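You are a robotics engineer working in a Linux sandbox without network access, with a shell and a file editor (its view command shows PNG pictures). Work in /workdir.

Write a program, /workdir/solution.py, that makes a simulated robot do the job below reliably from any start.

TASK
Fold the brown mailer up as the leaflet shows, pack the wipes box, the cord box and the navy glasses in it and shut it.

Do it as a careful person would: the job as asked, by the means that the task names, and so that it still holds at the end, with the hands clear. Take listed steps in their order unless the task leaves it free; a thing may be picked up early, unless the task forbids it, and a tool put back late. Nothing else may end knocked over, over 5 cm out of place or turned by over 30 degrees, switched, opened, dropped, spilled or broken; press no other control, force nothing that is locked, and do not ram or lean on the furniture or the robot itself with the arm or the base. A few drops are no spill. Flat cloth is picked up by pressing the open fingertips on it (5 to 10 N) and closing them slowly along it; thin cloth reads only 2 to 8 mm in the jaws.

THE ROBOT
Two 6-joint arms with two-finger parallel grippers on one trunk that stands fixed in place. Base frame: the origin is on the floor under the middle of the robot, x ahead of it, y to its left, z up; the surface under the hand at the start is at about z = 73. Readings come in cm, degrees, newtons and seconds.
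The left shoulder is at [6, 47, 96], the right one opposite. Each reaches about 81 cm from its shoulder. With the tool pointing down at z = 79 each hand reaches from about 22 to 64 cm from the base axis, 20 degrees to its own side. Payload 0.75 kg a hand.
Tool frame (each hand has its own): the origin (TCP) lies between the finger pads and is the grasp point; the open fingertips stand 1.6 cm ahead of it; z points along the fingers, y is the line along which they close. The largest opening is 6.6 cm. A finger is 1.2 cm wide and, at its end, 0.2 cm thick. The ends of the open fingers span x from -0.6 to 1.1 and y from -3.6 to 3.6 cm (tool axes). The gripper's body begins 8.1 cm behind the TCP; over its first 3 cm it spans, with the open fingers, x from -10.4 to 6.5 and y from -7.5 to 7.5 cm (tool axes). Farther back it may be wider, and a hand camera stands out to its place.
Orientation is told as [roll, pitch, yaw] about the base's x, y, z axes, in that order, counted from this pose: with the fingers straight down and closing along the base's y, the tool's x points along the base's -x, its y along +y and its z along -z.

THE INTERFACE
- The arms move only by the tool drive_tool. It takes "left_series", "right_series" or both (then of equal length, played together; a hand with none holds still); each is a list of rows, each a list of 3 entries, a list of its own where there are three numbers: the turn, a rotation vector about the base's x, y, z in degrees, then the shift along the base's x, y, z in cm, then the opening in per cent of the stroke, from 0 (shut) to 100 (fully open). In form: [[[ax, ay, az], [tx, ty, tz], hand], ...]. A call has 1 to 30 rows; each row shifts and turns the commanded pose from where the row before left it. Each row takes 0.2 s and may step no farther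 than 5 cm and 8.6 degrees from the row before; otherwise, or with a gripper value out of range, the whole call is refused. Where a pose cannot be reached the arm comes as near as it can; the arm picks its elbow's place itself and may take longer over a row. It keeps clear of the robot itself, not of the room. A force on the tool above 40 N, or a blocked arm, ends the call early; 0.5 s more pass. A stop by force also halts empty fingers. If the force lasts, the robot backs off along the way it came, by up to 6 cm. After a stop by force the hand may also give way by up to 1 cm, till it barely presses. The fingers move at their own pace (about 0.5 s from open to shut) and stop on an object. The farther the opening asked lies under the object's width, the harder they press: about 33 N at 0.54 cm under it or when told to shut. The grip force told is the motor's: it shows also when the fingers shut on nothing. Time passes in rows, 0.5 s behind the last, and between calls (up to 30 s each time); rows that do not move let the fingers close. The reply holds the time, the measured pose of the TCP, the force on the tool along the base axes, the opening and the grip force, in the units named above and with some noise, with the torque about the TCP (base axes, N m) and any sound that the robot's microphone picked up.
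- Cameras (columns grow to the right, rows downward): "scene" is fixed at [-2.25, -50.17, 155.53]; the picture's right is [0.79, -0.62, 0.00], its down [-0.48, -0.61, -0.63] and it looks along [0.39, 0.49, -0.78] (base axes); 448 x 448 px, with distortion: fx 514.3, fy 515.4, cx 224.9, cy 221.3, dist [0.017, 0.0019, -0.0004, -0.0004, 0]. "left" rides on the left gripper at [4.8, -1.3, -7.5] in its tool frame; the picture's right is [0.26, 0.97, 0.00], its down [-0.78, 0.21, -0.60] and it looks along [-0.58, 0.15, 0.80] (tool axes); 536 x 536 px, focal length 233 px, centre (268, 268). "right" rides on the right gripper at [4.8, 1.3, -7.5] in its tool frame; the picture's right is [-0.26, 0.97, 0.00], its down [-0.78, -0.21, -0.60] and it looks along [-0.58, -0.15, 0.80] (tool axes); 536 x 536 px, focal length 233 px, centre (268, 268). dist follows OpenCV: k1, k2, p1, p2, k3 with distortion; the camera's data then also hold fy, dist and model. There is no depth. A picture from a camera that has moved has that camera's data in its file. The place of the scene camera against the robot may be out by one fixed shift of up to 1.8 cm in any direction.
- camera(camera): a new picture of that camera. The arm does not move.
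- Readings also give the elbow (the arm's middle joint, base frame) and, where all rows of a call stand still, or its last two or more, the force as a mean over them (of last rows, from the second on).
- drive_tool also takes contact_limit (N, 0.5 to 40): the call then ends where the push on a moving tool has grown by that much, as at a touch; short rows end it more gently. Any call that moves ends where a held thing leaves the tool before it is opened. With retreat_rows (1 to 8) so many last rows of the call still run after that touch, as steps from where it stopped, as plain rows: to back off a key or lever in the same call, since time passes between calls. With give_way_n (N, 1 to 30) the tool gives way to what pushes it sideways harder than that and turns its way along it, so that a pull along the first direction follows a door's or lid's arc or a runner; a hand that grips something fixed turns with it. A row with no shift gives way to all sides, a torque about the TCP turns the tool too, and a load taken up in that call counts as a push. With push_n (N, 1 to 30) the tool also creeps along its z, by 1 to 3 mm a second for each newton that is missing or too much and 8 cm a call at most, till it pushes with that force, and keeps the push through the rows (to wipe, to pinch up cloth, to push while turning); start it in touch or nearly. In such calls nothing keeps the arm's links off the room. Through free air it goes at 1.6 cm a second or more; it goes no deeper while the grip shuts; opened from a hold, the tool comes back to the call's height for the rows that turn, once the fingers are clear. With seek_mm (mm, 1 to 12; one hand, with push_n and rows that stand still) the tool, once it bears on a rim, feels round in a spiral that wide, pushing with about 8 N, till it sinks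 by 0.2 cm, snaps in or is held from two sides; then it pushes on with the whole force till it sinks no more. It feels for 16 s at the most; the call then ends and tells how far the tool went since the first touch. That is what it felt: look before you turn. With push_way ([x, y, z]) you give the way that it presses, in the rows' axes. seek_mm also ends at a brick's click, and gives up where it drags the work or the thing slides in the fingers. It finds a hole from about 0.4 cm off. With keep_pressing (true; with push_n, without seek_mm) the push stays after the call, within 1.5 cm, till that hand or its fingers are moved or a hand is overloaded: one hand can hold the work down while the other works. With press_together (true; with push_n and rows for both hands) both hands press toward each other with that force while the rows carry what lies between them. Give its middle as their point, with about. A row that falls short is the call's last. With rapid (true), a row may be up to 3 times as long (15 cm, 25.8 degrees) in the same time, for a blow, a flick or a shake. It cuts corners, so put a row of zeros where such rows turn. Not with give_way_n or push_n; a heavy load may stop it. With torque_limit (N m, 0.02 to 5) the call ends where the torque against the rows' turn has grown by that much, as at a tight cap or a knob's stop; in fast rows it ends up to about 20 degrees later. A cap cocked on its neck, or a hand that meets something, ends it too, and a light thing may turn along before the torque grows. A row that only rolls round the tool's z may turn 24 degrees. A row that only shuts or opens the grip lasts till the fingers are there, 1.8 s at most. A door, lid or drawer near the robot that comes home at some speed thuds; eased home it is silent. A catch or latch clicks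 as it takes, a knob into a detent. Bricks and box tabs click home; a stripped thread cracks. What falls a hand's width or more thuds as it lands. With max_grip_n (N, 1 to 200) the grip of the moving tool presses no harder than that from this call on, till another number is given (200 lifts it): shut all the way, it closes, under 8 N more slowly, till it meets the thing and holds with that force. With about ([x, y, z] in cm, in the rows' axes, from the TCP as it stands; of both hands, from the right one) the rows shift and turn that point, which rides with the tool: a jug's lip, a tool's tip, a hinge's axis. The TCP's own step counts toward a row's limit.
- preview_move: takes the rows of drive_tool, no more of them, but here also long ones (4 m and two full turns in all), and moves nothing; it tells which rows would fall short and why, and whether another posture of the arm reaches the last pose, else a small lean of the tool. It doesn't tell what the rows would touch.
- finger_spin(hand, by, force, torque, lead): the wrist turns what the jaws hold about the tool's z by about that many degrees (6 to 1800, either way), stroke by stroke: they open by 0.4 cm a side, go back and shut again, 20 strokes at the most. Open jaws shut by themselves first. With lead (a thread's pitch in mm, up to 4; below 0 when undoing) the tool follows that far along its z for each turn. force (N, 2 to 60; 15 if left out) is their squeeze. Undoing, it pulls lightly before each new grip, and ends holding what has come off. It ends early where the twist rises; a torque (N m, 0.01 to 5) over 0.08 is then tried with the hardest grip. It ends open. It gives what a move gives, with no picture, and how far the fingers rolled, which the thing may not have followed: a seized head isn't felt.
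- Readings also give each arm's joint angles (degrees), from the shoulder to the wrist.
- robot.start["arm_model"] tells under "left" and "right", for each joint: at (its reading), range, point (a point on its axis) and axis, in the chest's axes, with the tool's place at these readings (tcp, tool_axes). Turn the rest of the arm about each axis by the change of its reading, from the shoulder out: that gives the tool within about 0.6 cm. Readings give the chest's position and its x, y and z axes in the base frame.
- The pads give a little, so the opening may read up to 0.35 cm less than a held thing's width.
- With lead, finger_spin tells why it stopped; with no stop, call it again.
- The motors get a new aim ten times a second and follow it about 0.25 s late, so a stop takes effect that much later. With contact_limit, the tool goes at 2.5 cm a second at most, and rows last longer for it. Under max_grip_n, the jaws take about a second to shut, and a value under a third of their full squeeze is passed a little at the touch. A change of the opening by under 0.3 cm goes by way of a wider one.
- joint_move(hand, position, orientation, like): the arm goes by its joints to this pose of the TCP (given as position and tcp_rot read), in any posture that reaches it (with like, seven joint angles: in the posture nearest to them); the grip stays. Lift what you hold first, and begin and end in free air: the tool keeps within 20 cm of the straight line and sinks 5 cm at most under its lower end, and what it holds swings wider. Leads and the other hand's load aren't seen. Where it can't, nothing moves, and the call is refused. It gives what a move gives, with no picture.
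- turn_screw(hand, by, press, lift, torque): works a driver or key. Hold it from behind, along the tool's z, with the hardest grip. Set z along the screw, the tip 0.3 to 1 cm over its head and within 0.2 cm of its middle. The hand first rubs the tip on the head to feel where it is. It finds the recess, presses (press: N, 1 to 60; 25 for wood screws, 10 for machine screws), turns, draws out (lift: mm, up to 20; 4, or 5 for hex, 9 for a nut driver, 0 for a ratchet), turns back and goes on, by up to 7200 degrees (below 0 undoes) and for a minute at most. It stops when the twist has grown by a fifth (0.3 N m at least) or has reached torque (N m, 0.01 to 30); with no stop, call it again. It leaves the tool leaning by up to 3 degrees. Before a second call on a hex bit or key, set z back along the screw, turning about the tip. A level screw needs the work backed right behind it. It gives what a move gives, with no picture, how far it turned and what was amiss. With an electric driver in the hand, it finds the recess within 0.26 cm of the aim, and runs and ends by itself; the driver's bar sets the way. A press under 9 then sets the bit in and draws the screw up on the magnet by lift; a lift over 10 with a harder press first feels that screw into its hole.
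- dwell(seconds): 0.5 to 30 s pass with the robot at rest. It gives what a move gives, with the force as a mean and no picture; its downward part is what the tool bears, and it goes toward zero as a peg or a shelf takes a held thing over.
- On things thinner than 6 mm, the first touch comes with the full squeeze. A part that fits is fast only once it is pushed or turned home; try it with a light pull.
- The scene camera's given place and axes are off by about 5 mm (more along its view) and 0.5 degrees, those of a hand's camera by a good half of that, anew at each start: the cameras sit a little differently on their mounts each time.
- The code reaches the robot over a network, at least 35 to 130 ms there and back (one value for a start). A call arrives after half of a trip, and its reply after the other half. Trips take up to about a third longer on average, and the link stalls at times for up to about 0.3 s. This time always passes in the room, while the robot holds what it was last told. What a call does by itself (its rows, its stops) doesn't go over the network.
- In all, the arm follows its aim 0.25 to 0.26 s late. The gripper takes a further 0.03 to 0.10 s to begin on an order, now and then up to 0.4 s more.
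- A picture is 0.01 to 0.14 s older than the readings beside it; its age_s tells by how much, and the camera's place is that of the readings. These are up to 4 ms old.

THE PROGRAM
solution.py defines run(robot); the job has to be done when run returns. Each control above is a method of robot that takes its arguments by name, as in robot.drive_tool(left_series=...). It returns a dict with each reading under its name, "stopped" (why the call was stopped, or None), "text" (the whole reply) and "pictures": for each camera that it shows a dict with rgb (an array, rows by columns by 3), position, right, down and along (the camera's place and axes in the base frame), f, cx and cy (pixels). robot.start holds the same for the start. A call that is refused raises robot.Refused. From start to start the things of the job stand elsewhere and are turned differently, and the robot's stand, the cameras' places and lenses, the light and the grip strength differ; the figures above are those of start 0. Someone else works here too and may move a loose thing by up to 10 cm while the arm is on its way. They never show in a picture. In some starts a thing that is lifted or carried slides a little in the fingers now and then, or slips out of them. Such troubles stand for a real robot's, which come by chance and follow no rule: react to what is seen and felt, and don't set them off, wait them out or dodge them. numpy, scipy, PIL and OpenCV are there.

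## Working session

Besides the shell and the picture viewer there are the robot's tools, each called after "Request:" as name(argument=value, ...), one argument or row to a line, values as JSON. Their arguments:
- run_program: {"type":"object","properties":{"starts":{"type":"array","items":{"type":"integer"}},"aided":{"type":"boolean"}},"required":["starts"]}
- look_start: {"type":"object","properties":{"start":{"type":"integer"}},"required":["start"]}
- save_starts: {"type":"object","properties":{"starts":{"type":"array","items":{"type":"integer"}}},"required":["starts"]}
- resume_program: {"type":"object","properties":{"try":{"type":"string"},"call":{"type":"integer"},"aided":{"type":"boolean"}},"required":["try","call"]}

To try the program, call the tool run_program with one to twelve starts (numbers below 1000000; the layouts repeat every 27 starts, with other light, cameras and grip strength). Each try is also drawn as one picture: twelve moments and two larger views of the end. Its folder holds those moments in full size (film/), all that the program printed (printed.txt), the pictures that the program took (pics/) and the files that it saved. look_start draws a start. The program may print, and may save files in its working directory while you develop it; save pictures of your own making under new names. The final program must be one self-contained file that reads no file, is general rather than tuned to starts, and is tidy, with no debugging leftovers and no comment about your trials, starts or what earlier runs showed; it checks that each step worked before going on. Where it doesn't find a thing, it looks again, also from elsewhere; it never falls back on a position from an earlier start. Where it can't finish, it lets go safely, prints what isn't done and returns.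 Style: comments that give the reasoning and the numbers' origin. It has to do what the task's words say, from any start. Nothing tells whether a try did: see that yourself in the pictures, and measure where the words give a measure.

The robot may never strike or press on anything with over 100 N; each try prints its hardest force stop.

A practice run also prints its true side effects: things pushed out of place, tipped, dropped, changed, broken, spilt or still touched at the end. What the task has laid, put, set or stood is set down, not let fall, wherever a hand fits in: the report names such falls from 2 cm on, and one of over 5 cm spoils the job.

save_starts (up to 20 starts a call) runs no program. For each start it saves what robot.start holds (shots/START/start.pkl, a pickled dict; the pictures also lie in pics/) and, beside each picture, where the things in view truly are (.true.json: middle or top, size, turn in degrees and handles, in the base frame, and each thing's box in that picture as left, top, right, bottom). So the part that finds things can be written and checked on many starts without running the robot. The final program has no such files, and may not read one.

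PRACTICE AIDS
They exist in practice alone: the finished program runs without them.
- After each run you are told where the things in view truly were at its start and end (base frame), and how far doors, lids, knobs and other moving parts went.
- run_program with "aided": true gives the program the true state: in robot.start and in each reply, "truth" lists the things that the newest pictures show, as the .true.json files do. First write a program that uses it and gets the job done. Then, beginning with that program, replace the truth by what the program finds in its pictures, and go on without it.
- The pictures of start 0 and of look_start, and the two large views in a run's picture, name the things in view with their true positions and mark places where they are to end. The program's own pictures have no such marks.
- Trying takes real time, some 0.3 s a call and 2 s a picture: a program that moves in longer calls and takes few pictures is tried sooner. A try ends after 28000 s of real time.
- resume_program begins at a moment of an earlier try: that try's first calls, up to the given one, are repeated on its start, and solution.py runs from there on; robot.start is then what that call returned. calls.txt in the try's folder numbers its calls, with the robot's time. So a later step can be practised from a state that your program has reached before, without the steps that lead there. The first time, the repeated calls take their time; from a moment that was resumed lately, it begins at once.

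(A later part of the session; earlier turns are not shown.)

View /workdir/runs/074_start15/film.png

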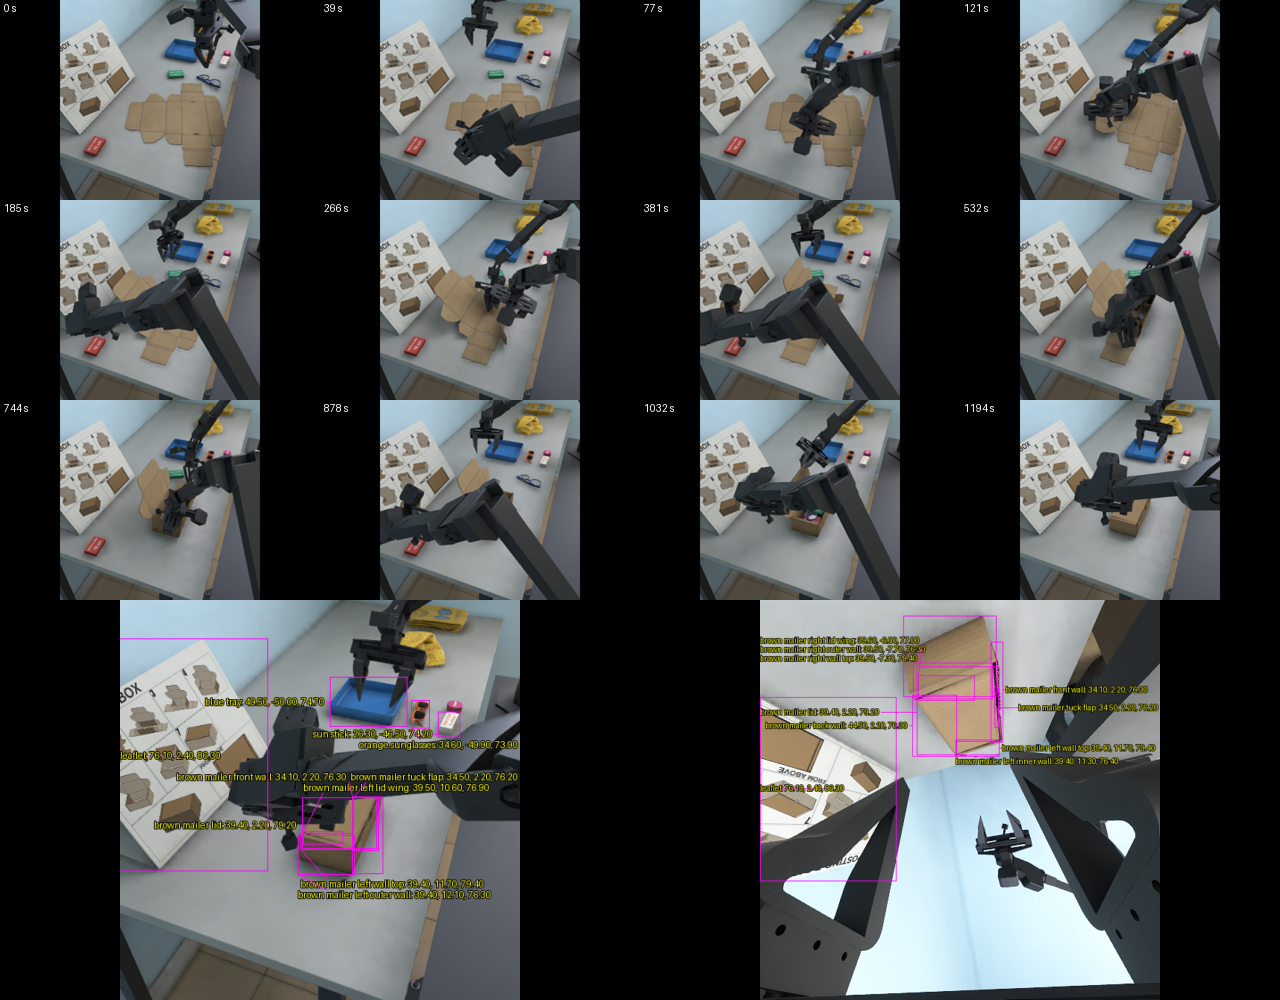

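```bash
cd /workdir && ls && wc -l src/*.py && cat mk
```

```text
__pycache__
d
dev
mk
out
p
pics
q
r
runs
shots
solution.py
src
start0
   338 src/a_core.py
   144 src/b_model.py
   220 src/c_1view.py
   198 src/c_2track.py
   107 src/c_3things.py
   238 src/d_1hands.py
   361 src/d_2fold.py
   238 src/d_3pack.py
   170 src/d_4shut.py
  2014 total
#!/bin/bash
# mk eNN [RUN_START CALL]
cat src/[a-y]_*.py dev/tr.py dev/wrap.py dev/$1.py > solution.py
if [ -n "$2" ]; then python3 - "$2" "$3" >> solution.py <<'Q'
import sys,pickle,glob,base64,zlib
r=(sys.argv[1]+'_*').split('_'); n=int(sys.argv[2])
S=pickle.load(open(glob.glob('runs/%03d_start%s/states.pkl'%(int(r[0]),r[1]))[0],'rb'))
print(f'N0={n}\nSTATE={base64.b64encode(S[n])!r}' if n in S else f'N0={n}')
if n not in S: print('NO STATE',sorted(S),file=sys.stderr)
Q
fi
python3 -c "compile(open('solution.py').read(),'s','exec')"
```

```bash
cd /workdir && cat src/d_2fold.py
```

```text
# ---------------------------------------------------------------- folding the tray
# A crease keeps 0.55 of what it was bent beyond 9 degrees, so a panel that is to stand by itself
# has to be folded nearly flat. One hand holds the blank down while the other works.

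# The lid's end is within a low hand's reach with the base at NEAR; from FAR on the hands get
# between the front wall and the robot's deck.
NEAR, FAR = 31.3, 38.5
# A side wall rolls over only if front and back wall stand at 85 to 91 degrees: if they lean out, their
# ears are too high; if they lean in, there is no room between them.
UPRIGHT = 88.5
YIELD = 8       # rows of 0.2 s for which a crease is kept bent


def below(angle, stages):
    """The stages of a fold that lie beyond the angle which the panel already has."""
    return [stage for stage in stages if stage[0] > angle]


class Folder(Hands):
    def prise(self, side, crease, edge, inward, axes, angle, force):
        """Lift an edge that lies flat on the table, by the friction of a fingertip pushed against it.

        The hand turns half as far as the panel, or the edge would roll off the fingertip.
        """
        def at(point, push=(0, 0, 0), lift=0.0):
            fold, half = (Mailer(0, 0, 0, {crease: lift * share}) for share in (1, 0.5))
            return self.mailer.pose(side, fold.point(crease, *point), half.frames[crease][0] @ axes, STROKE,
                                    fold.frames[crease][0] @ push, (CORNER, STROKE / 2, 0))

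        start = vec(*edge, 0) - inward * 0.5
        self.travel({side: at(start + Z)}, 4, 0.12)
        self.go({side: [at(start), at(start, -3 * Z)]}, pace=0.4)
        rep('touch', side)
        edge = vec(*edge, (self.arms[side].pose().tip - at(start).tip)[2])
        # The fingertip sticks on the table at first. Eased slowly, it slides to the edge before it rises.
        easing = [at(edge, force * inward + up * Z) for up in np.linspace(-8, 2.5, 12)]
        rising = [at(edge, force * inward + 2.5 * Z, lift) for lift in (*np.arange(0.5, 4, 0.5), *np.linspace(5, angle, 6))]
        self.work({side: easing + rising}, pace=0.4)
        rep('up', side)
        self.go({side: [at(edge, lift=angle), at(edge - 2 * inward, lift=angle)]}, pace=1.0, free=True)

    def lift_lid(self, side, attempt):
        """Crease the lid a little by its wing's far edge, so that the tuck flap stays off the table."""
        self.hold_down(-side, (10, -1))
        self.prise(side, "lid", (20.4, 9.9), rot_z(22) @ -X, rot_z(22) @ rot_y(5) @ aim(-90, 68), 44, 11 + attempt)
        self.look({"lid": 12})

    def peg(self, side, back, depth=2.0):
        """The shut fingers behind the side edge of the tuck flap, with the back wall at an angle."""
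        bent = self.mailer.folded({"back": back})
        axes = aim(np.interp(back, (25, 60), (-72, -85)), np.interp(back, (0, 15, 100, 130), (42, 27, 27, 35)))
        pose = bent.pose(side, bent.point("lid", 23.2, 8.1, -1.2), axes, spot=(0, 0, -2.0))
        return shifted(pose, Z * max(0.0, TABLE + 1.05 - pose.tip[2]) + unit(pose.axes[:, 2] * (1, 1, 0)) * (depth - 2.0))

    def raise_back(self, side, attempt):
        """Lift the lid from beneath, till the back wall keeps a slant."""
        self.hold_down(-side, (-1.5, 3))
        angle = self.mailer.angles["back"]
        self.travel({side: self.peg(side, angle - 2, depth=-0.5)}, 3, 0.12)
        self.go({side: [self.peg(side, angle + more, depth=2.4) for more in (-2, 6, 15)]}, pace=0.7)
        rep('peg15', side)
        self.go({side: [self.peg(side, a, depth=2.4) for a in (30, 45, 60, 72, 84 + 6 * attempt)]}, pace=1.5)
        rep('peg', side)
        self.go({side: [*(self.peg(side, a) for a in (72, 60, 45, 27)), self.peg(side, 27, depth=-2)]}, pace=2.0, free=True)
        self.look({"back": 26, "lid": 18})

    def tip_blank(self, side, attempt):
        """Crease the front wall by holding it down and pulling all the rest up by the tuck flap.

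        The wall is too short and stiff to be prised up by friction.
        """
        def round_tuck(back, lid, gap=5.5, front=0.0):
            heading, roll = (np.interp(back + lid, (40, 90), row) for row in ((-70, -90), (-35, 0)))
            point = self.mailer.folded({"back": back, "lid": lid}).point("lid", 23.5, 5.7, -gap / 7)
            return self.mailer.pose(side, point + 2 * HALF_DEPTH * (rot_y(-front) @ X - X), aim(heading, 24, roll), gap)

        self.hold_down(-side, (-7.0, 0.5))
        back, lid = self.mailer.angles["back"], self.mailer.angles["lid"]
        self.travel({side: round_tuck(back, lid)}, 6, 0.3)
        # Only with the lid upright can the arm lay its pads flat on the flap.
        self.go({side: [round_tuck(45, 20), round_tuck(66, 24)]}, pace=1.5)
        self.go({side: round_tuck(66, 24, 0.0)}, rest=3, max_grip_n=200)
        rep('pinched', side)
        self.work({side: [round_tuck(66, 24, 0.0, front) for front in (15, 30, 46 + 4 * attempt)]}, pace=1.0)
        rep('tipped', *SIDES)
        self.go({side: round_tuck(66, 24, 0.0, 15)}, pace=1.5)
        last = round_tuck(back + 15, lid, front=14)
        self.go({side: [round_tuck(66, 24, front=15)] * 3 + [last, backed(last, 6)]}, pace=1.5, free=True)
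        rep('off')
        # The blank stays tipped while the wall is held, so it is let down slowly.
        self.go({-side: shifted(self.arms[-side].goal, 1.5 * Z)}, pace=0.15)
        self.mailer = self.mailer.folded({"front": 14})
        self.travel({side: self.lookout(side)})
        self.hold_down(-side, (2.8, 1.5))
        self.look({"front": 14, "back": back})

    def flatten(self, side, press, angle):
        """Press a wall nearly flat, and give the crease time to yield.

        At 148 degrees the ears' roots bear on the base, and it takes some 30 N at the wall's top to bend the ears
        back. The push is raised by what the reading leaves below the 40 N that stop the robot.
        """
        arm, force = self.arms[side], 10.0
        self.work({side: [press(141, force), press(angle, force)]}, pace=0.4, rest=2)
        for _ in range(5):
            rep(f'flat {force:.0f}', side)
            if self.halted or (arm.pose().tip - press(angle).tip)[2] < 0.25:
                break
            force = min(force + 0.6 * (36 - np.linalg.norm(arm.force)), 30)
            self.work({side: press(angle, force)}, rest=2)
        self.work({side: press(angle, force)}, rest=YIELD)
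        rep('flat', side)

    def raise_front(self, side, attempt):
        """Hook a fingertip behind the front wall's edge and fold it over."""
        def hook(angle, force=0.0, clear=0.0):
            radius, depth = (WALL, np.interp(angle, (25, 90), (room, 1.2))) if angle < 105 else (5.8 - 0.2 * attempt, 0)
            edge = self.mailer.folded({"front": angle}).point("front", -HALF_DEPTH - radius, 5.5, 0)
            push = unit((1, 0, np.interp(angle, (20, 90, 135, 160), (0.4, 0, -1.5, -2.5))))
            return self.mailer.pose(side, edge - clear * X, rot_y(-4 - 0.15 * min(angle, 135)) @ aim(-90, 75, 180),
                                    STROKE, force * push, (-CORNER, STROKE / 2 + 0.1, -depth))

        self.hold_down(-side, (2.8, 1.5))
        start = self.mailer.angles["front"]
        room = min(1.2, WALL * sin(start) - 0.3)
        self.travel({side: hook(start, clear=0.8)}, 4, 0.12)
        self.work({side: [hook(*stage) for stage in ((start, 5 + attempt), *below(start, ((35, 7), (50, 6))))]}, pace=0.5)
        self.work({side: [hook(*stage) for stage in below(start, ((65, 5), (80, 4), (95, 4), (115, 4), (135, 5)))]}, pace=0.8)
        rep('135', side)
        self.flatten(side, hook, 163)
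        last = hook(70, clear=0.8)
        self.go({side: [hook(135), hook(110), hook(85), last, backed(last, 3)]}, pace=1.0, free=True)
        self.look({"front": 92, ("front ear", LEFT): -42, ("front ear", RIGHT): -42})

    def hold_strip(self, side):
        self.hold_down(side, (0, 17.5), aim(-90, 45), STROKE)

    def crease_back(self, side, attempt):
        """Swing the lid forward as far as the back wall follows it."""
        self.hold_strip(-side)
        angle = self.mailer.angles["back"] - 5
        self.travel({side: self.peg(side, angle, depth=-2)}, 3, 0.2)
        self.work({side: [self.peg(side, a) for a in np.linspace(angle, 140 + 2 * attempt, 9)]}, pace=1.5)
        rep('140', *SIDES)
        self.go({side: [*(self.peg(side, a) for a in (130, 115, 100, 85, 70)), self.peg(side, 68, depth=-4)]},
                pace=2.5, free=True)
        self.look({"back": 65, "lid": 10})

    def press_back(self, side, attempt):
        """Press the back wall down, and bend the lid back, out of the way of the front wall and of the side walls."""
        def press(angle, force=0.0, clear=0.0):
            v, heading, dip, roll = (np.interp(angle, (75, 100, 120, 141, 155), row) for row in (
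                (7.6, 6.8, 5.5, 5.5, 5.5), (-110, -114, -122, -135, -135), (32, 38, 48, 58, 75), (0, 0, -6, -12, -12)))
            point = self.mailer.folded({"back": angle}).point("back", 11.2, v, -0.25) + clear * X
            return self.mailer.pose(side, point, aim(heading, dip, roll),
                                    push=force * unit((-1, 0, np.interp(angle, (90, 135), (0, -2.5)))))

        def behind_lid(lid, depth=2.0, clear=0.0):
            point = self.mailer.folded({"lid": lid}).point("lid", 23.4, 8.1, 1.5 + clear)
            return self.mailer.pose(-side, point, aim(-94, 27), spot=(0, 0, -depth))

        self.hold_strip(-side)
        start, lid = self.mailer.angles["back"], min(self.mailer.angles["lid"], 13)
        self.travel({side: press(min(start, 75), clear=1.8)}, 7, 0.3)
        self.work({side: [press(75, 1, 0.8), press(100, 2), press(120, 3), press(135, 5), press(141, 10)]}, pace=0.8)
        rep('141', side)
        if lid > -6:
            self.mailer = self.mailer.folded({"back": 141, "lid": lid})
            self.travel({-side: behind_lid(lid, -1, 0.8)}, 5, 0.5)
            self.work({-side: [behind_lid(lid, 2, 0.8), *(behind_lid(angle) for angle in (-15, -35, -52 - 3 * attempt))],
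                       side: [press(141, force) for force in (10, 14, 16, 18)]}, pace=1.2)
            rep('-52', *SIDES)
            self.go({-side: [behind_lid(-35), behind_lid(-12, 2, 0.8), behind_lid(-12, -3, 0.8)], side: press(143, 13)}, pace=1.5)
            self.mailer = self.mailer.folded({"back": 146, "lid": -19, ("back ear", LEFT): -20, ("back ear", RIGHT): -20})
            self.hold_strip(-side)
        self.flatten(side, press, 162)
        self.go({side: [press(135, 3), press(120, 1), press(100), press(78, clear=1.2)]}, pace=1.0, free=True)
        self.look({"back": 91, "lid": -19, ("back ear", LEFT): -40, ("back ear", RIGHT): -40})

    def hold_base(self, side):
        """Hold the base with the hand leaning out over the side wall, clear of the lid."""
        self.hold_down(side, (-0.3, 3.2), rot_x(-22) @ aim(0, 78, 180))

    def fold_ear(self, side, wall, attempt):
        """Sweep an ear round with the shut fingertips, flat against its wall. Low down, the push leaves the wall standing."""
        def sweep(angle, radius, force=0.0):
            rows = (((-112, -108, -84, -75, -64), (39, 37, 42, 42, 39), (-120, -120, -110, -92, -90)) if end > 0 else
                    ((-92, -92, -92, -92, -106), [48] * 5, [-128] * 5))
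            axes = aim(*(np.interp(angle, (-45, -10, 45, 90, 140), row) for row in rows))
            behind, ahead = (self.mailer.folded({(ear, LEFT): angle}).point(
                (ear, LEFT), end * (HALF_DEPTH + 1.6), EAR_CREASE + radius, z) for z in (-0.4, 0.6))
            return self.mailer.pose(side, behind, axes, push=force * (ahead - behind))

        ear, end = wall + " ear", PANELS[wall].out[0]
        self.hold_base(-side)
        start = self.mailer.angles[ear, side]
        self.travel({side: shifted(sweep(min(start, 30) - 5, 3.8), 1.4 * end * self.mailer.axes[:, 0])}, 6, 0.3)
        self.work({side: [*(sweep(angle, 3.7, 3.5) for angle in np.linspace(min(start, 30) + 15, 90, 6)),
                          sweep(115, 3.4, 3), sweep(140, 3.2, 3), sweep(164, 3.2, 2.5 + attempt)]}, pace=0.6, rest=YIELD)
        rep('160', side)
        self.go({side: [sweep(130, 3.2), sweep(95, 3.2), sweep(60, 3.2)]}, pace=1.0, free=True)
        self.look({(ear, side): 90, wall: self.mailer.angles[wall] - 6})

    def right_wall(self, side, wall, attempt):
        """Take a wall by its ear and set it upright; the friction in its crease keeps it there."""
        def on_ear(angle, gap):
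            lean = rot_y(end * (90 - angle))
            return self.mailer.pose(side, end * HALF_DEPTH * X + lean @ vec(-2.9 * end, EAR_CREASE - 0.1, 3.2),
                                    lean @ aim(0, 81 - 7 * end, 180), gap)

        end, arm = PANELS[wall].out[0], self.arms[side]
        self.hold_base(-side)
        start = self.mailer.angles[wall]
        self.travel({side: on_ear(start, 3.0)}, 6, 0.2)
        self.go({side: arm.pose()._replace(gap=0.0)}, rest=2, max_grip_n=200)
        rep('gripped', side)
        # The turn is counted from where the fingers have closed.
        off = arm.pose().tip - on_ear(start, 0.0).tip
        goal = shifted(on_ear(UPRIGHT, 0.0), off)
        self.place({side: goal}, within=0.08, pace=0.2, turn_pace=2)
        rep('pushed', side)
        self.go({side: arm.goal._replace(gap=2.5)}, rest=2)
        self.go({side: backed(arm.goal, 5)}, free=True)
        self.look({wall: UPRIGHT})

    def lift_side(self, side, attempt):
        """Crease a side's inner wall a little, so that a finger fits under it."""
        self.hold_base(-side)
        self.prise(side, ("inner", LEFT), (-2.3, SIDE_END), -Y, rot_x(-10) @ aim(0, 84), 52, 8 + attempt)
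        self.look({("inner", side): 14})

    def raise_side(self, side, attempt):
        """Scoop a side's strip up with one finger, and crease its outer wall and its top."""
        def under(angles, push=(0, 0), radius=0.7, clear=0.0, lean=42):
            bent = self.mailer.folded(dict(zip(strip(LEFT), angles)))
            return self.mailer.pose(side, bent.point(("inner", LEFT), -0.5, 16.82 + radius, -clear),
                                    rot_x(-lean) @ aim(0, 90), STROKE, (0, *push), (0, STROKE / 2, 0))

        self.hold_base(-side)
        outward = side * self.mailer.axes[:, 1]
        first, last = under((0, 0, 8), radius=5.6, clear=0.6, lean=30), under((40, 38, 14), clear=0.6)
        self.travel({side: shifted(first, 1.5 * outward + Z)}, 4, 0.3)
        self.place({side: shifted(first, 1.5 * outward)})
        self.go({side: [first, under((8, 0, 14), (0, 1), 4.2, 1.1, 38), under((20, 0, 20), (-0.5, 2), 2.8, 1.1),
                        under((38, 5, 15), (-1, 1.5), 1.5, 0.1), under((62, 8, 15), (-1.5, 1), 1.0), under((88, 10, 16), (-2, 0))]},
                pace=1.0)
        # The nearer to the inner crease the fingertip presses, the more of the fold goes to the stiffer top crease.
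        self.work({side: [under((93, 35, 22), (-4, -4)), under((92, 65, 26), (-2, -9), lean=34),
                          under((92, 95, 28), (0, -12 - attempt), lean=26)]}, pace=0.3, rest=YIELD)
        rep('65', side)
        self.go({side: [under((85, 55, 16), lean=34), under((62, 42, 14)), last, shifted(last, 6 * outward + Z)]},
                pace=2.0, free=True)
        self.look(dict(zip(strip(side), (40, 40, 15))))

    def astride(self, side, inside, outside, height, force=0.0, lean=0.0, dip=72.0):
        """One fingertip on either side of a side wall, each given by its v."""
        gap = (outside - inside) / cos(lean)
        return self.mailer.pose(side, (0.4 - 0.25 * height, inside, height), rot_x(-lean) @ aim(0, dip, 180),
                                gap, -force * Z, (0, gap / 2, 0))

    def roll_side(self, side, attempt):
        """Roll the inner wall down over the ears with one finger, while the other backs the outer wall.

        The fingers then pinch the wall low down and slide downward, which draws the tab into its slot.
        """
        def behind(angles, clear=0.0):
            _, v, z = self.mailer.folded(dict(zip(strip(LEFT), angles))).point(("inner", LEFT), 0, 18.5, -clear)
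            return self.astride(side, v, v + 3.8, z, lean=14, dip=82)

        def backing(angle, height):
            v = HALF_WIDTH + WALL * cos(angle) + CARD
            return self.astride(side, v - 5.3, v, height, 0, 17, 82)

        def pinching(height, force=0.0, gap=0.7):
            return self.astride(side, EAR_CREASE - gap / 2, EAR_CREASE + gap / 2, height, force)

        self.hold_base(-side)
        foot, top, inner = (self.mailer.angles[name] for name in strip(side))
        if top + inner < 85:
            self.travel({side: behind((foot, top, inner), 3.5)}, 0, 0.15)
            self.go({side: [behind((max(foot, 55), top, inner), 0.6), behind((max(foot, 65), top + 5, inner)),
                            behind((86, top + 15, inner + 5))]}, pace=0.7)
            rep('86', side)
            self.work({side: self.astride(side, 7.3, 11.1, 6.8, 4, 8)}, pace=0.4)
        else:
            # A strip that has sprung back is stood up by its outer wall first, or it would come down on the ears.
            self.travel({side: backing(foot - 8, 9.5)}, 3, 0.15)
            self.go({side: [backing(foot - 8, 6.8), backing(68, 7.0), backing(90, 7.0)]}, pace=0.6)
            rep('86', side)
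            self.work({side: self.astride(side, 6.9, 10.4, 5.7, 3, 12)}, pace=0.4)
            rep('over', side)
        self.work({side: self.astride(side, 7.2, 10.9, 5.3, 4, 4)}, pace=0.4)
        rep('5.5', side)
        self.work({side: [self.astride(side, 7.1, 10.8, 4.3, 2), self.astride(side, 7.1, 10.7, 1.3, 1)]}, pace=0.6)
        rep('1.3', side)
        clicks = self.rig.clicks
        for _ in range(3):
            self.work({side: pinching(2.0)._replace(push=self.mailer.axes @ vec(0, 6 * side, 2))}, pace=0.15, rest=3)
            rep('pinched', side)
            self.work({side: [pinching(2.0, 12), pinching(0.6, 12)]}, pace=0.3, rest=1)
            rep('slid', side)
            self.work({side: [pinching(0.7, 5), pinching(0.7, 2, 2.2)]}, rest=2)
            rep('eased', side)
            if self.rig.clicks > clicks:
                break
            self.work({side: pinching(2.0, 0, 2.2)}, pace=0.5)
        self.work({side: pinching(0.9, 0, 3.4)}, rest=2)
        self.go({side: pinching(8, 0, 3.4)}, free=True)
        self.look({**dict(zip(strip(side), (90, 82, 98))), ("front ear", side): 89, ("back ear", side): 89})

    def seat_side(self, side, attempt):
        """Press on the top of a rolled side wall, so that its tab goes right home."""
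        self.hold_base(-side)
        v = 9.3 - 0.1 * attempt
        self.travel({side: self.astride(side, v, v, 8)}, 2, 0.1)
        self.work({side: [self.astride(side, v, v, 6.8, force) for force in (0, 14 + 3 * attempt)]}, pace=0.4, rest=2)
        rep('top', side)
        self.go({side: [self.astride(side, v, v, z) for z in (6.8, 8.5)]}, free=True)
        # The tab clicks as it goes home, at times already while the wall is rolled.
        if self.rig.clicks > len(self.seated) or attempt >= 2:
            self.seated.add(side)
        self.look(dict.fromkeys((*strip(side), ("front ear", side), ("back ear", side)), 90))

    def make_side(self, side):
        outer, top, inner = strip(side)

        def rolled(_=None):
            angles = self.mailer.angles
            return angles[outer] > 84 and angles[top] + angles[inner] > 160

        for wall in ("front", "back"):
            self.until(lambda _: self.seated or abs(self.mailer.angles[wall] - UPRIGHT) < 2.6, self.right_wall, side, wall)
        self.until(lambda angles: 2 * angles[outer] + angles[top] + angles[inner] > 5, self.lift_side, side)
        self.until(lambda angles: angles[outer] > 25, self.raise_side, side)
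        for _ in range(2):
            self.until(rolled, self.roll_side, side)
            self.until(lambda _: side in self.seated or not rolled(), self.seat_side, side)
            if rolled():
                return
            self.seated.discard(side)
        raise Trouble(f"the {NAME[side]} side wall does not stay rolled")

    def fold_tray(self, y, hand):
        """Steps 2 to 5 of the leaflet: front and back wall up, ears in, side walls up and rolled."""
        self.seated = set()
        if self.mailer.angles["back"] < 14:
            self.spot = NEAR, y
            self.until(lambda angles: angles["lid"] + 1.5 * angles["back"] > 7, self.lift_lid, hand)
            self.until(lambda angles: angles["back"] > 14, self.raise_back, hand)
        self.spot = FAR, y
        hand = LEFT if y >= 0 else RIGHT
        self.until(lambda angles: angles["front"] > 6.5, self.tip_blank, hand)
        self.until(lambda angles: angles["front"] > 74 and angles["front ear", hand] < -15, self.raise_front, hand)
        self.until(lambda angles: angles["back"] > 52, self.crease_back, hand)
        self.until(lambda angles: angles["back"] > 78 and angles["lid"] < -6, self.press_back, hand)
        for side, wall in itertools.product((-hand, hand), ("back", "front")):
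            self.until(lambda angles: angles[wall + " ear", side] > 62, self.fold_ear, side, wall)
        for side in (hand, -hand):
            self.make_side(side)
```

```bash
cd /workdir && ./mk e52 && cat dev/e52.py dev/wrap.py dev/tr.py | head -150
```

```text
_survey=Job.survey
def survey(job):
    v=_survey(job); DEV_FRAME(job); return v
Job.survey=survey
def main(job,resumed):
    job.do()

# ================= dev only =================
import pickle, base64, zlib, traceback, time
np.set_printoptions(precision=2,suppress=True,linewidth=200)
class Spy:
    def __init__(s,robot,n0=0):
        s.r=robot; s.start=robot.start; s.Refused=robot.Refused; s.n=n0; s.log=[]; s.seen={}; s.true=None; s.shown=None; s.note(robot.start,'start'); s.job=None; s.states={}
        s.lines=[]; s.looks=[]; s.frame=None; s.t=0; s.steps=[]
    def note(s,r,kind):
        s.cur={q['name']:q for q in r.get('truth') or []}; s.seen.update(s.cur)
        if 'brown mailer' in s.cur or s.true: s.true=true_mailer(s.cur,s.true)
        d=dict(r,kind=kind,n=s.n); d['pictures']={k:{**p,'rgb':None} for k,p in (r.get('pictures') or {}).items()}; s.log.append(d); return d
    def __getattr__(s,name):
        f=getattr(s.r,name)
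        def g(**kw):
            r=f(**kw); s.n+=1; d=s.note(r,name); s.t=r.get('time_s',s.t)
            if s.job: d['goal']={k:tuple(a.goal) for k,a in s.job.arms.items()}
            if name!='camera':
                ex=[l[:170] for l in r['text'].split('\n') if not l.startswith(('left_','right_','chest','time_s')) and 'joints allow' not in l and 'stops so far' not in l]
                if ex: s.lines.append(f'  # {s.n} {ex}')
            return r
        return g
    def mine(s,c,yaw):
        t,m=s.frame; return rot_z(m[2]-t[2])@(vec(*c[:2],73)-vec(*t[:2],73))+vec(*m[:2],73),yaw+m[2]-t[2]
    def truth(s):
        if not s.true or not s.frame: return None
        c,y=s.mine(s.true.centre,s.true.yaw); return Mailer(*c[:2],y,s.true.angles)
    def save(s):
        pickle.dump(s.log,open('log.pkl','wb')); pickle.dump(s.states,open('states.pkl','wb')); pickle.dump((s.frame,s.looks),open('looks.pkl','wb')); open('rep.txt','w').write('\n'.join(s.lines)+'\n')
SPY=None
def flat(m): return m and (*m.centre[:2],m.yaw,dict(m.angles))
def snap():
    j=SPY.job
    SPY.states[SPY.n]=zlib.compress(pickle.dumps(({k:{**a.__dict__,'goal':tuple(a.goal)} for k,a in j.arms.items()},flat(j.mailer),flat(SPY.true),SPY.frame,j.ground and j.ground.__dict__,
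        {t.name:tuple(p) for t,p in j.places.items()},{k:v for k,v in j.__dict__.items() if k not in('rig','arms','mailer','ground','places','seen','source')})))
def restore(j):
    if 'STATE' not in globals(): return False
    A,M,T,SPY.frame,G,P,O=pickle.loads(zlib.decompress(base64.b64decode(STATE)))
    for k in A: j.arms[k].__dict__.update(A[k]); j.arms[k].goal=Pose(*j.arms[k].goal)
    j.mailer=j.seen=Mailer(*M); j.__dict__.update(O); j.places={t:Place(*P[t.name]) for t in THINGS if t.name in P}
    if T: SPY.true=true_mailer(SPY.cur,Mailer(*T))
    if G: j.ground=Ground.__new__(Ground); j.ground.__dict__.update(G)
    return True
def rep(tag,*sides):
    tag=re.sub(r"Thing\(name=|, size.*?\)\)|, array\(\[\[(.|\n)*\]\].*\)(?=\))|np.float64|array",'',tag)
    m=SPY.job.mailer or Mailer(0,0,0); c,M=m.centre,m.axes; o=f'{SPY.n} {tag}:'
    if tag[:2] in('==','!!'): o=f'{SPY.n} {tag} t{SPY.t:.0f}'; SPY.steps.append(tag)
    snap()
    for k in sides:
        a=SPY.job.arms[k]; p=a.pose()
        o+=f" {a.name[0]} p{((p.tip-c)@M).round(1)} e{((p.tip-a.goal.tip)@M).round(1)} F{(a.force@M).round().astype(int)} g{a.opening}"
    t=SPY.truth()
    if t:
        tilt=SPY.seen['brown mailer']['tilt']; s=SPY.shown; x=show(t,s)
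        if s and np.linalg.norm(s.centre-t.centre)<.15 and abs(s.yaw-t.yaw)<.8: x=x[x.index(')')+1:]; t=Mailer(*s.centre[:2],s.yaw,t.angles)
        o+=' | '+x+(f' tilt{tilt}' if tilt else '')
        SPY.shown=t.folded({n:a for n,a in s.angles.items() if abs(a-t.angles[n])<=1.5}) if s else t
    SPY.lines.append(' '.join(o.split()).replace('[ ','['))
def DEV(l): SPY.lines.append(f"cal {len(l['traces'])} {len(l['agreeing'])}")
def DEV_FRAME(job):
    if SPY.true: SPY.frame=flat(SPY.true)[:3],flat(job.mailer)[:3]
    rep('calibrated')
def DEV_ROUTE(l):
    if l['least']>5: SPY.lines.append(f"  route risk {l['least']:.0f} {NAME[l['side']]}")
def DEV_THING(thing,place):
    o=f'{thing.name} at {place.foot[:2]} {place.yaw:.0f}'
    if thing.name in SPY.seen and SPY.frame:
        q=SPY.seen[thing.name]; c,y=SPY.mine(q['centre'],q['yaw']); o+=f' err {(place.foot-c)[:2]} {wrap(place.yaw-y,180):.0f}'
    SPY.lines.append(f'  {SPY.n} {o}')
_view=Hands.view
def view(self,side):
    v=_view(self,side); v.n=SPY.n; return v
Hands.view=view
_track=globals().get('track'); CHEAT=False
def track(views,expected,before,*a,**k):
    t=SPY.truth(); t0=time.time(); m=t if CHEAT else _track(views,expected,before,*a,**k)
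    SPY.looks.append(dict(n=SPY.n,views=[v.n for v in views],expected=flat(expected),before=flat(before),true=flat(t),found=flat(m),step=SPY.steps[-1:],a=a,k=k,tilt=SPY.seen.get('brown mailer',{}).get('tilt')))
    if CHEAT or not m: rep('look')
    elif t: rep(f'look fit{FIT[0]:.2f} err({(m.centre-t.centre)[0]:.1f},{(m.centre-t.centre)[1]:.1f},{m.yaw-t.yaw:.0f}) '+' '.join(f'{SHORT[n]}{m.angles[n]-t.angles[n]:+.0f}' for n in CREASES if abs(m.angles[n]-t.angles[n])>4))
    else: rep(f'look fit{FIT[0]:.2f} '+show(m,before))
    return m
def run(robot):
    global SPY
    SPY=Spy(robot,globals().get('N0',0)); job=SPY.job=Job(SPY); t0=time.time(); end='END'
    try: main(job,restore(job))
    except Trouble as e: end='ABORT '+str(e)
    except Exception: end='CRASH '+traceback.format_exc()[-300:]
    rep(end); SPY.save()
    print(end,f'{SPY.t:.0f}s real {time.time()-t0:.0f}s;',' '.join(x[3:] for x in SPY.steps if not x.endswith(' 0')).replace('an arm was stopped','!')[:300])
FIT=[0]
def DEV_TRACK(l): FIT[0]=l['fit']
CREASES=list(PANELS)[1:]
TN={'front':'front wall','back':'back wall','lid':'lid','tuck':'tuck flap'}
for s_ in SIDES: TN.update({(k,s_):NAME[s_]+' '+v for k,v in{'back ear':'back ear','front ear':'front ear','outer':'outer wall','top':'wall top','inner':'inner wall','wing':'lid wing'}.items()})
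def true_mailer(T,old=None):
    ang=dict(old.angles) if old else {}
    ang.update({k:T['brown mailer '+v]['now'] for k,v in TN.items() if 'brown mailer '+v in T})
    if 'brown mailer' not in T: return old.folded(ang)
    q=T['brown mailer']; yaw=wrap(q['yaw']+90); c=vec(*q['centre'][:2]); ys=[yaw]; cs=[c]
    for k in('front','back',('outer',1),('outer',-1)):
        t=T.get('brown mailer '+TN[k])
        if t:
            o=PANELS[k].out*PANELS[k].at; d=vec(*t['pivot'][:2])-c; cs.append(c+d-(rot_z(yaw)@o)[:2])
            if k[0]=='outer': ys.append(yaw+wrap(atan2(d[1],d[0])-atan2(o[1],o[0])-yaw))
    return Mailer(*np.mean(cs,0),np.mean(ys),ang)
SHORT={n:n[0] if isinstance(n,str) else ''.join(w[0] for w in n[0].split())+NAME[n[1]][0].upper() for n in CREASES}
def show(m,old=None): return f'M({m.centre[0]:.1f},{m.centre[1]:.1f},{m.yaw:.1f}) '+' '.join(f"{SHORT[n]}={a:.0f}" for n,a in m.angles.items() if abs(a-(old.angles[n] if old else 0))>1.5)
```

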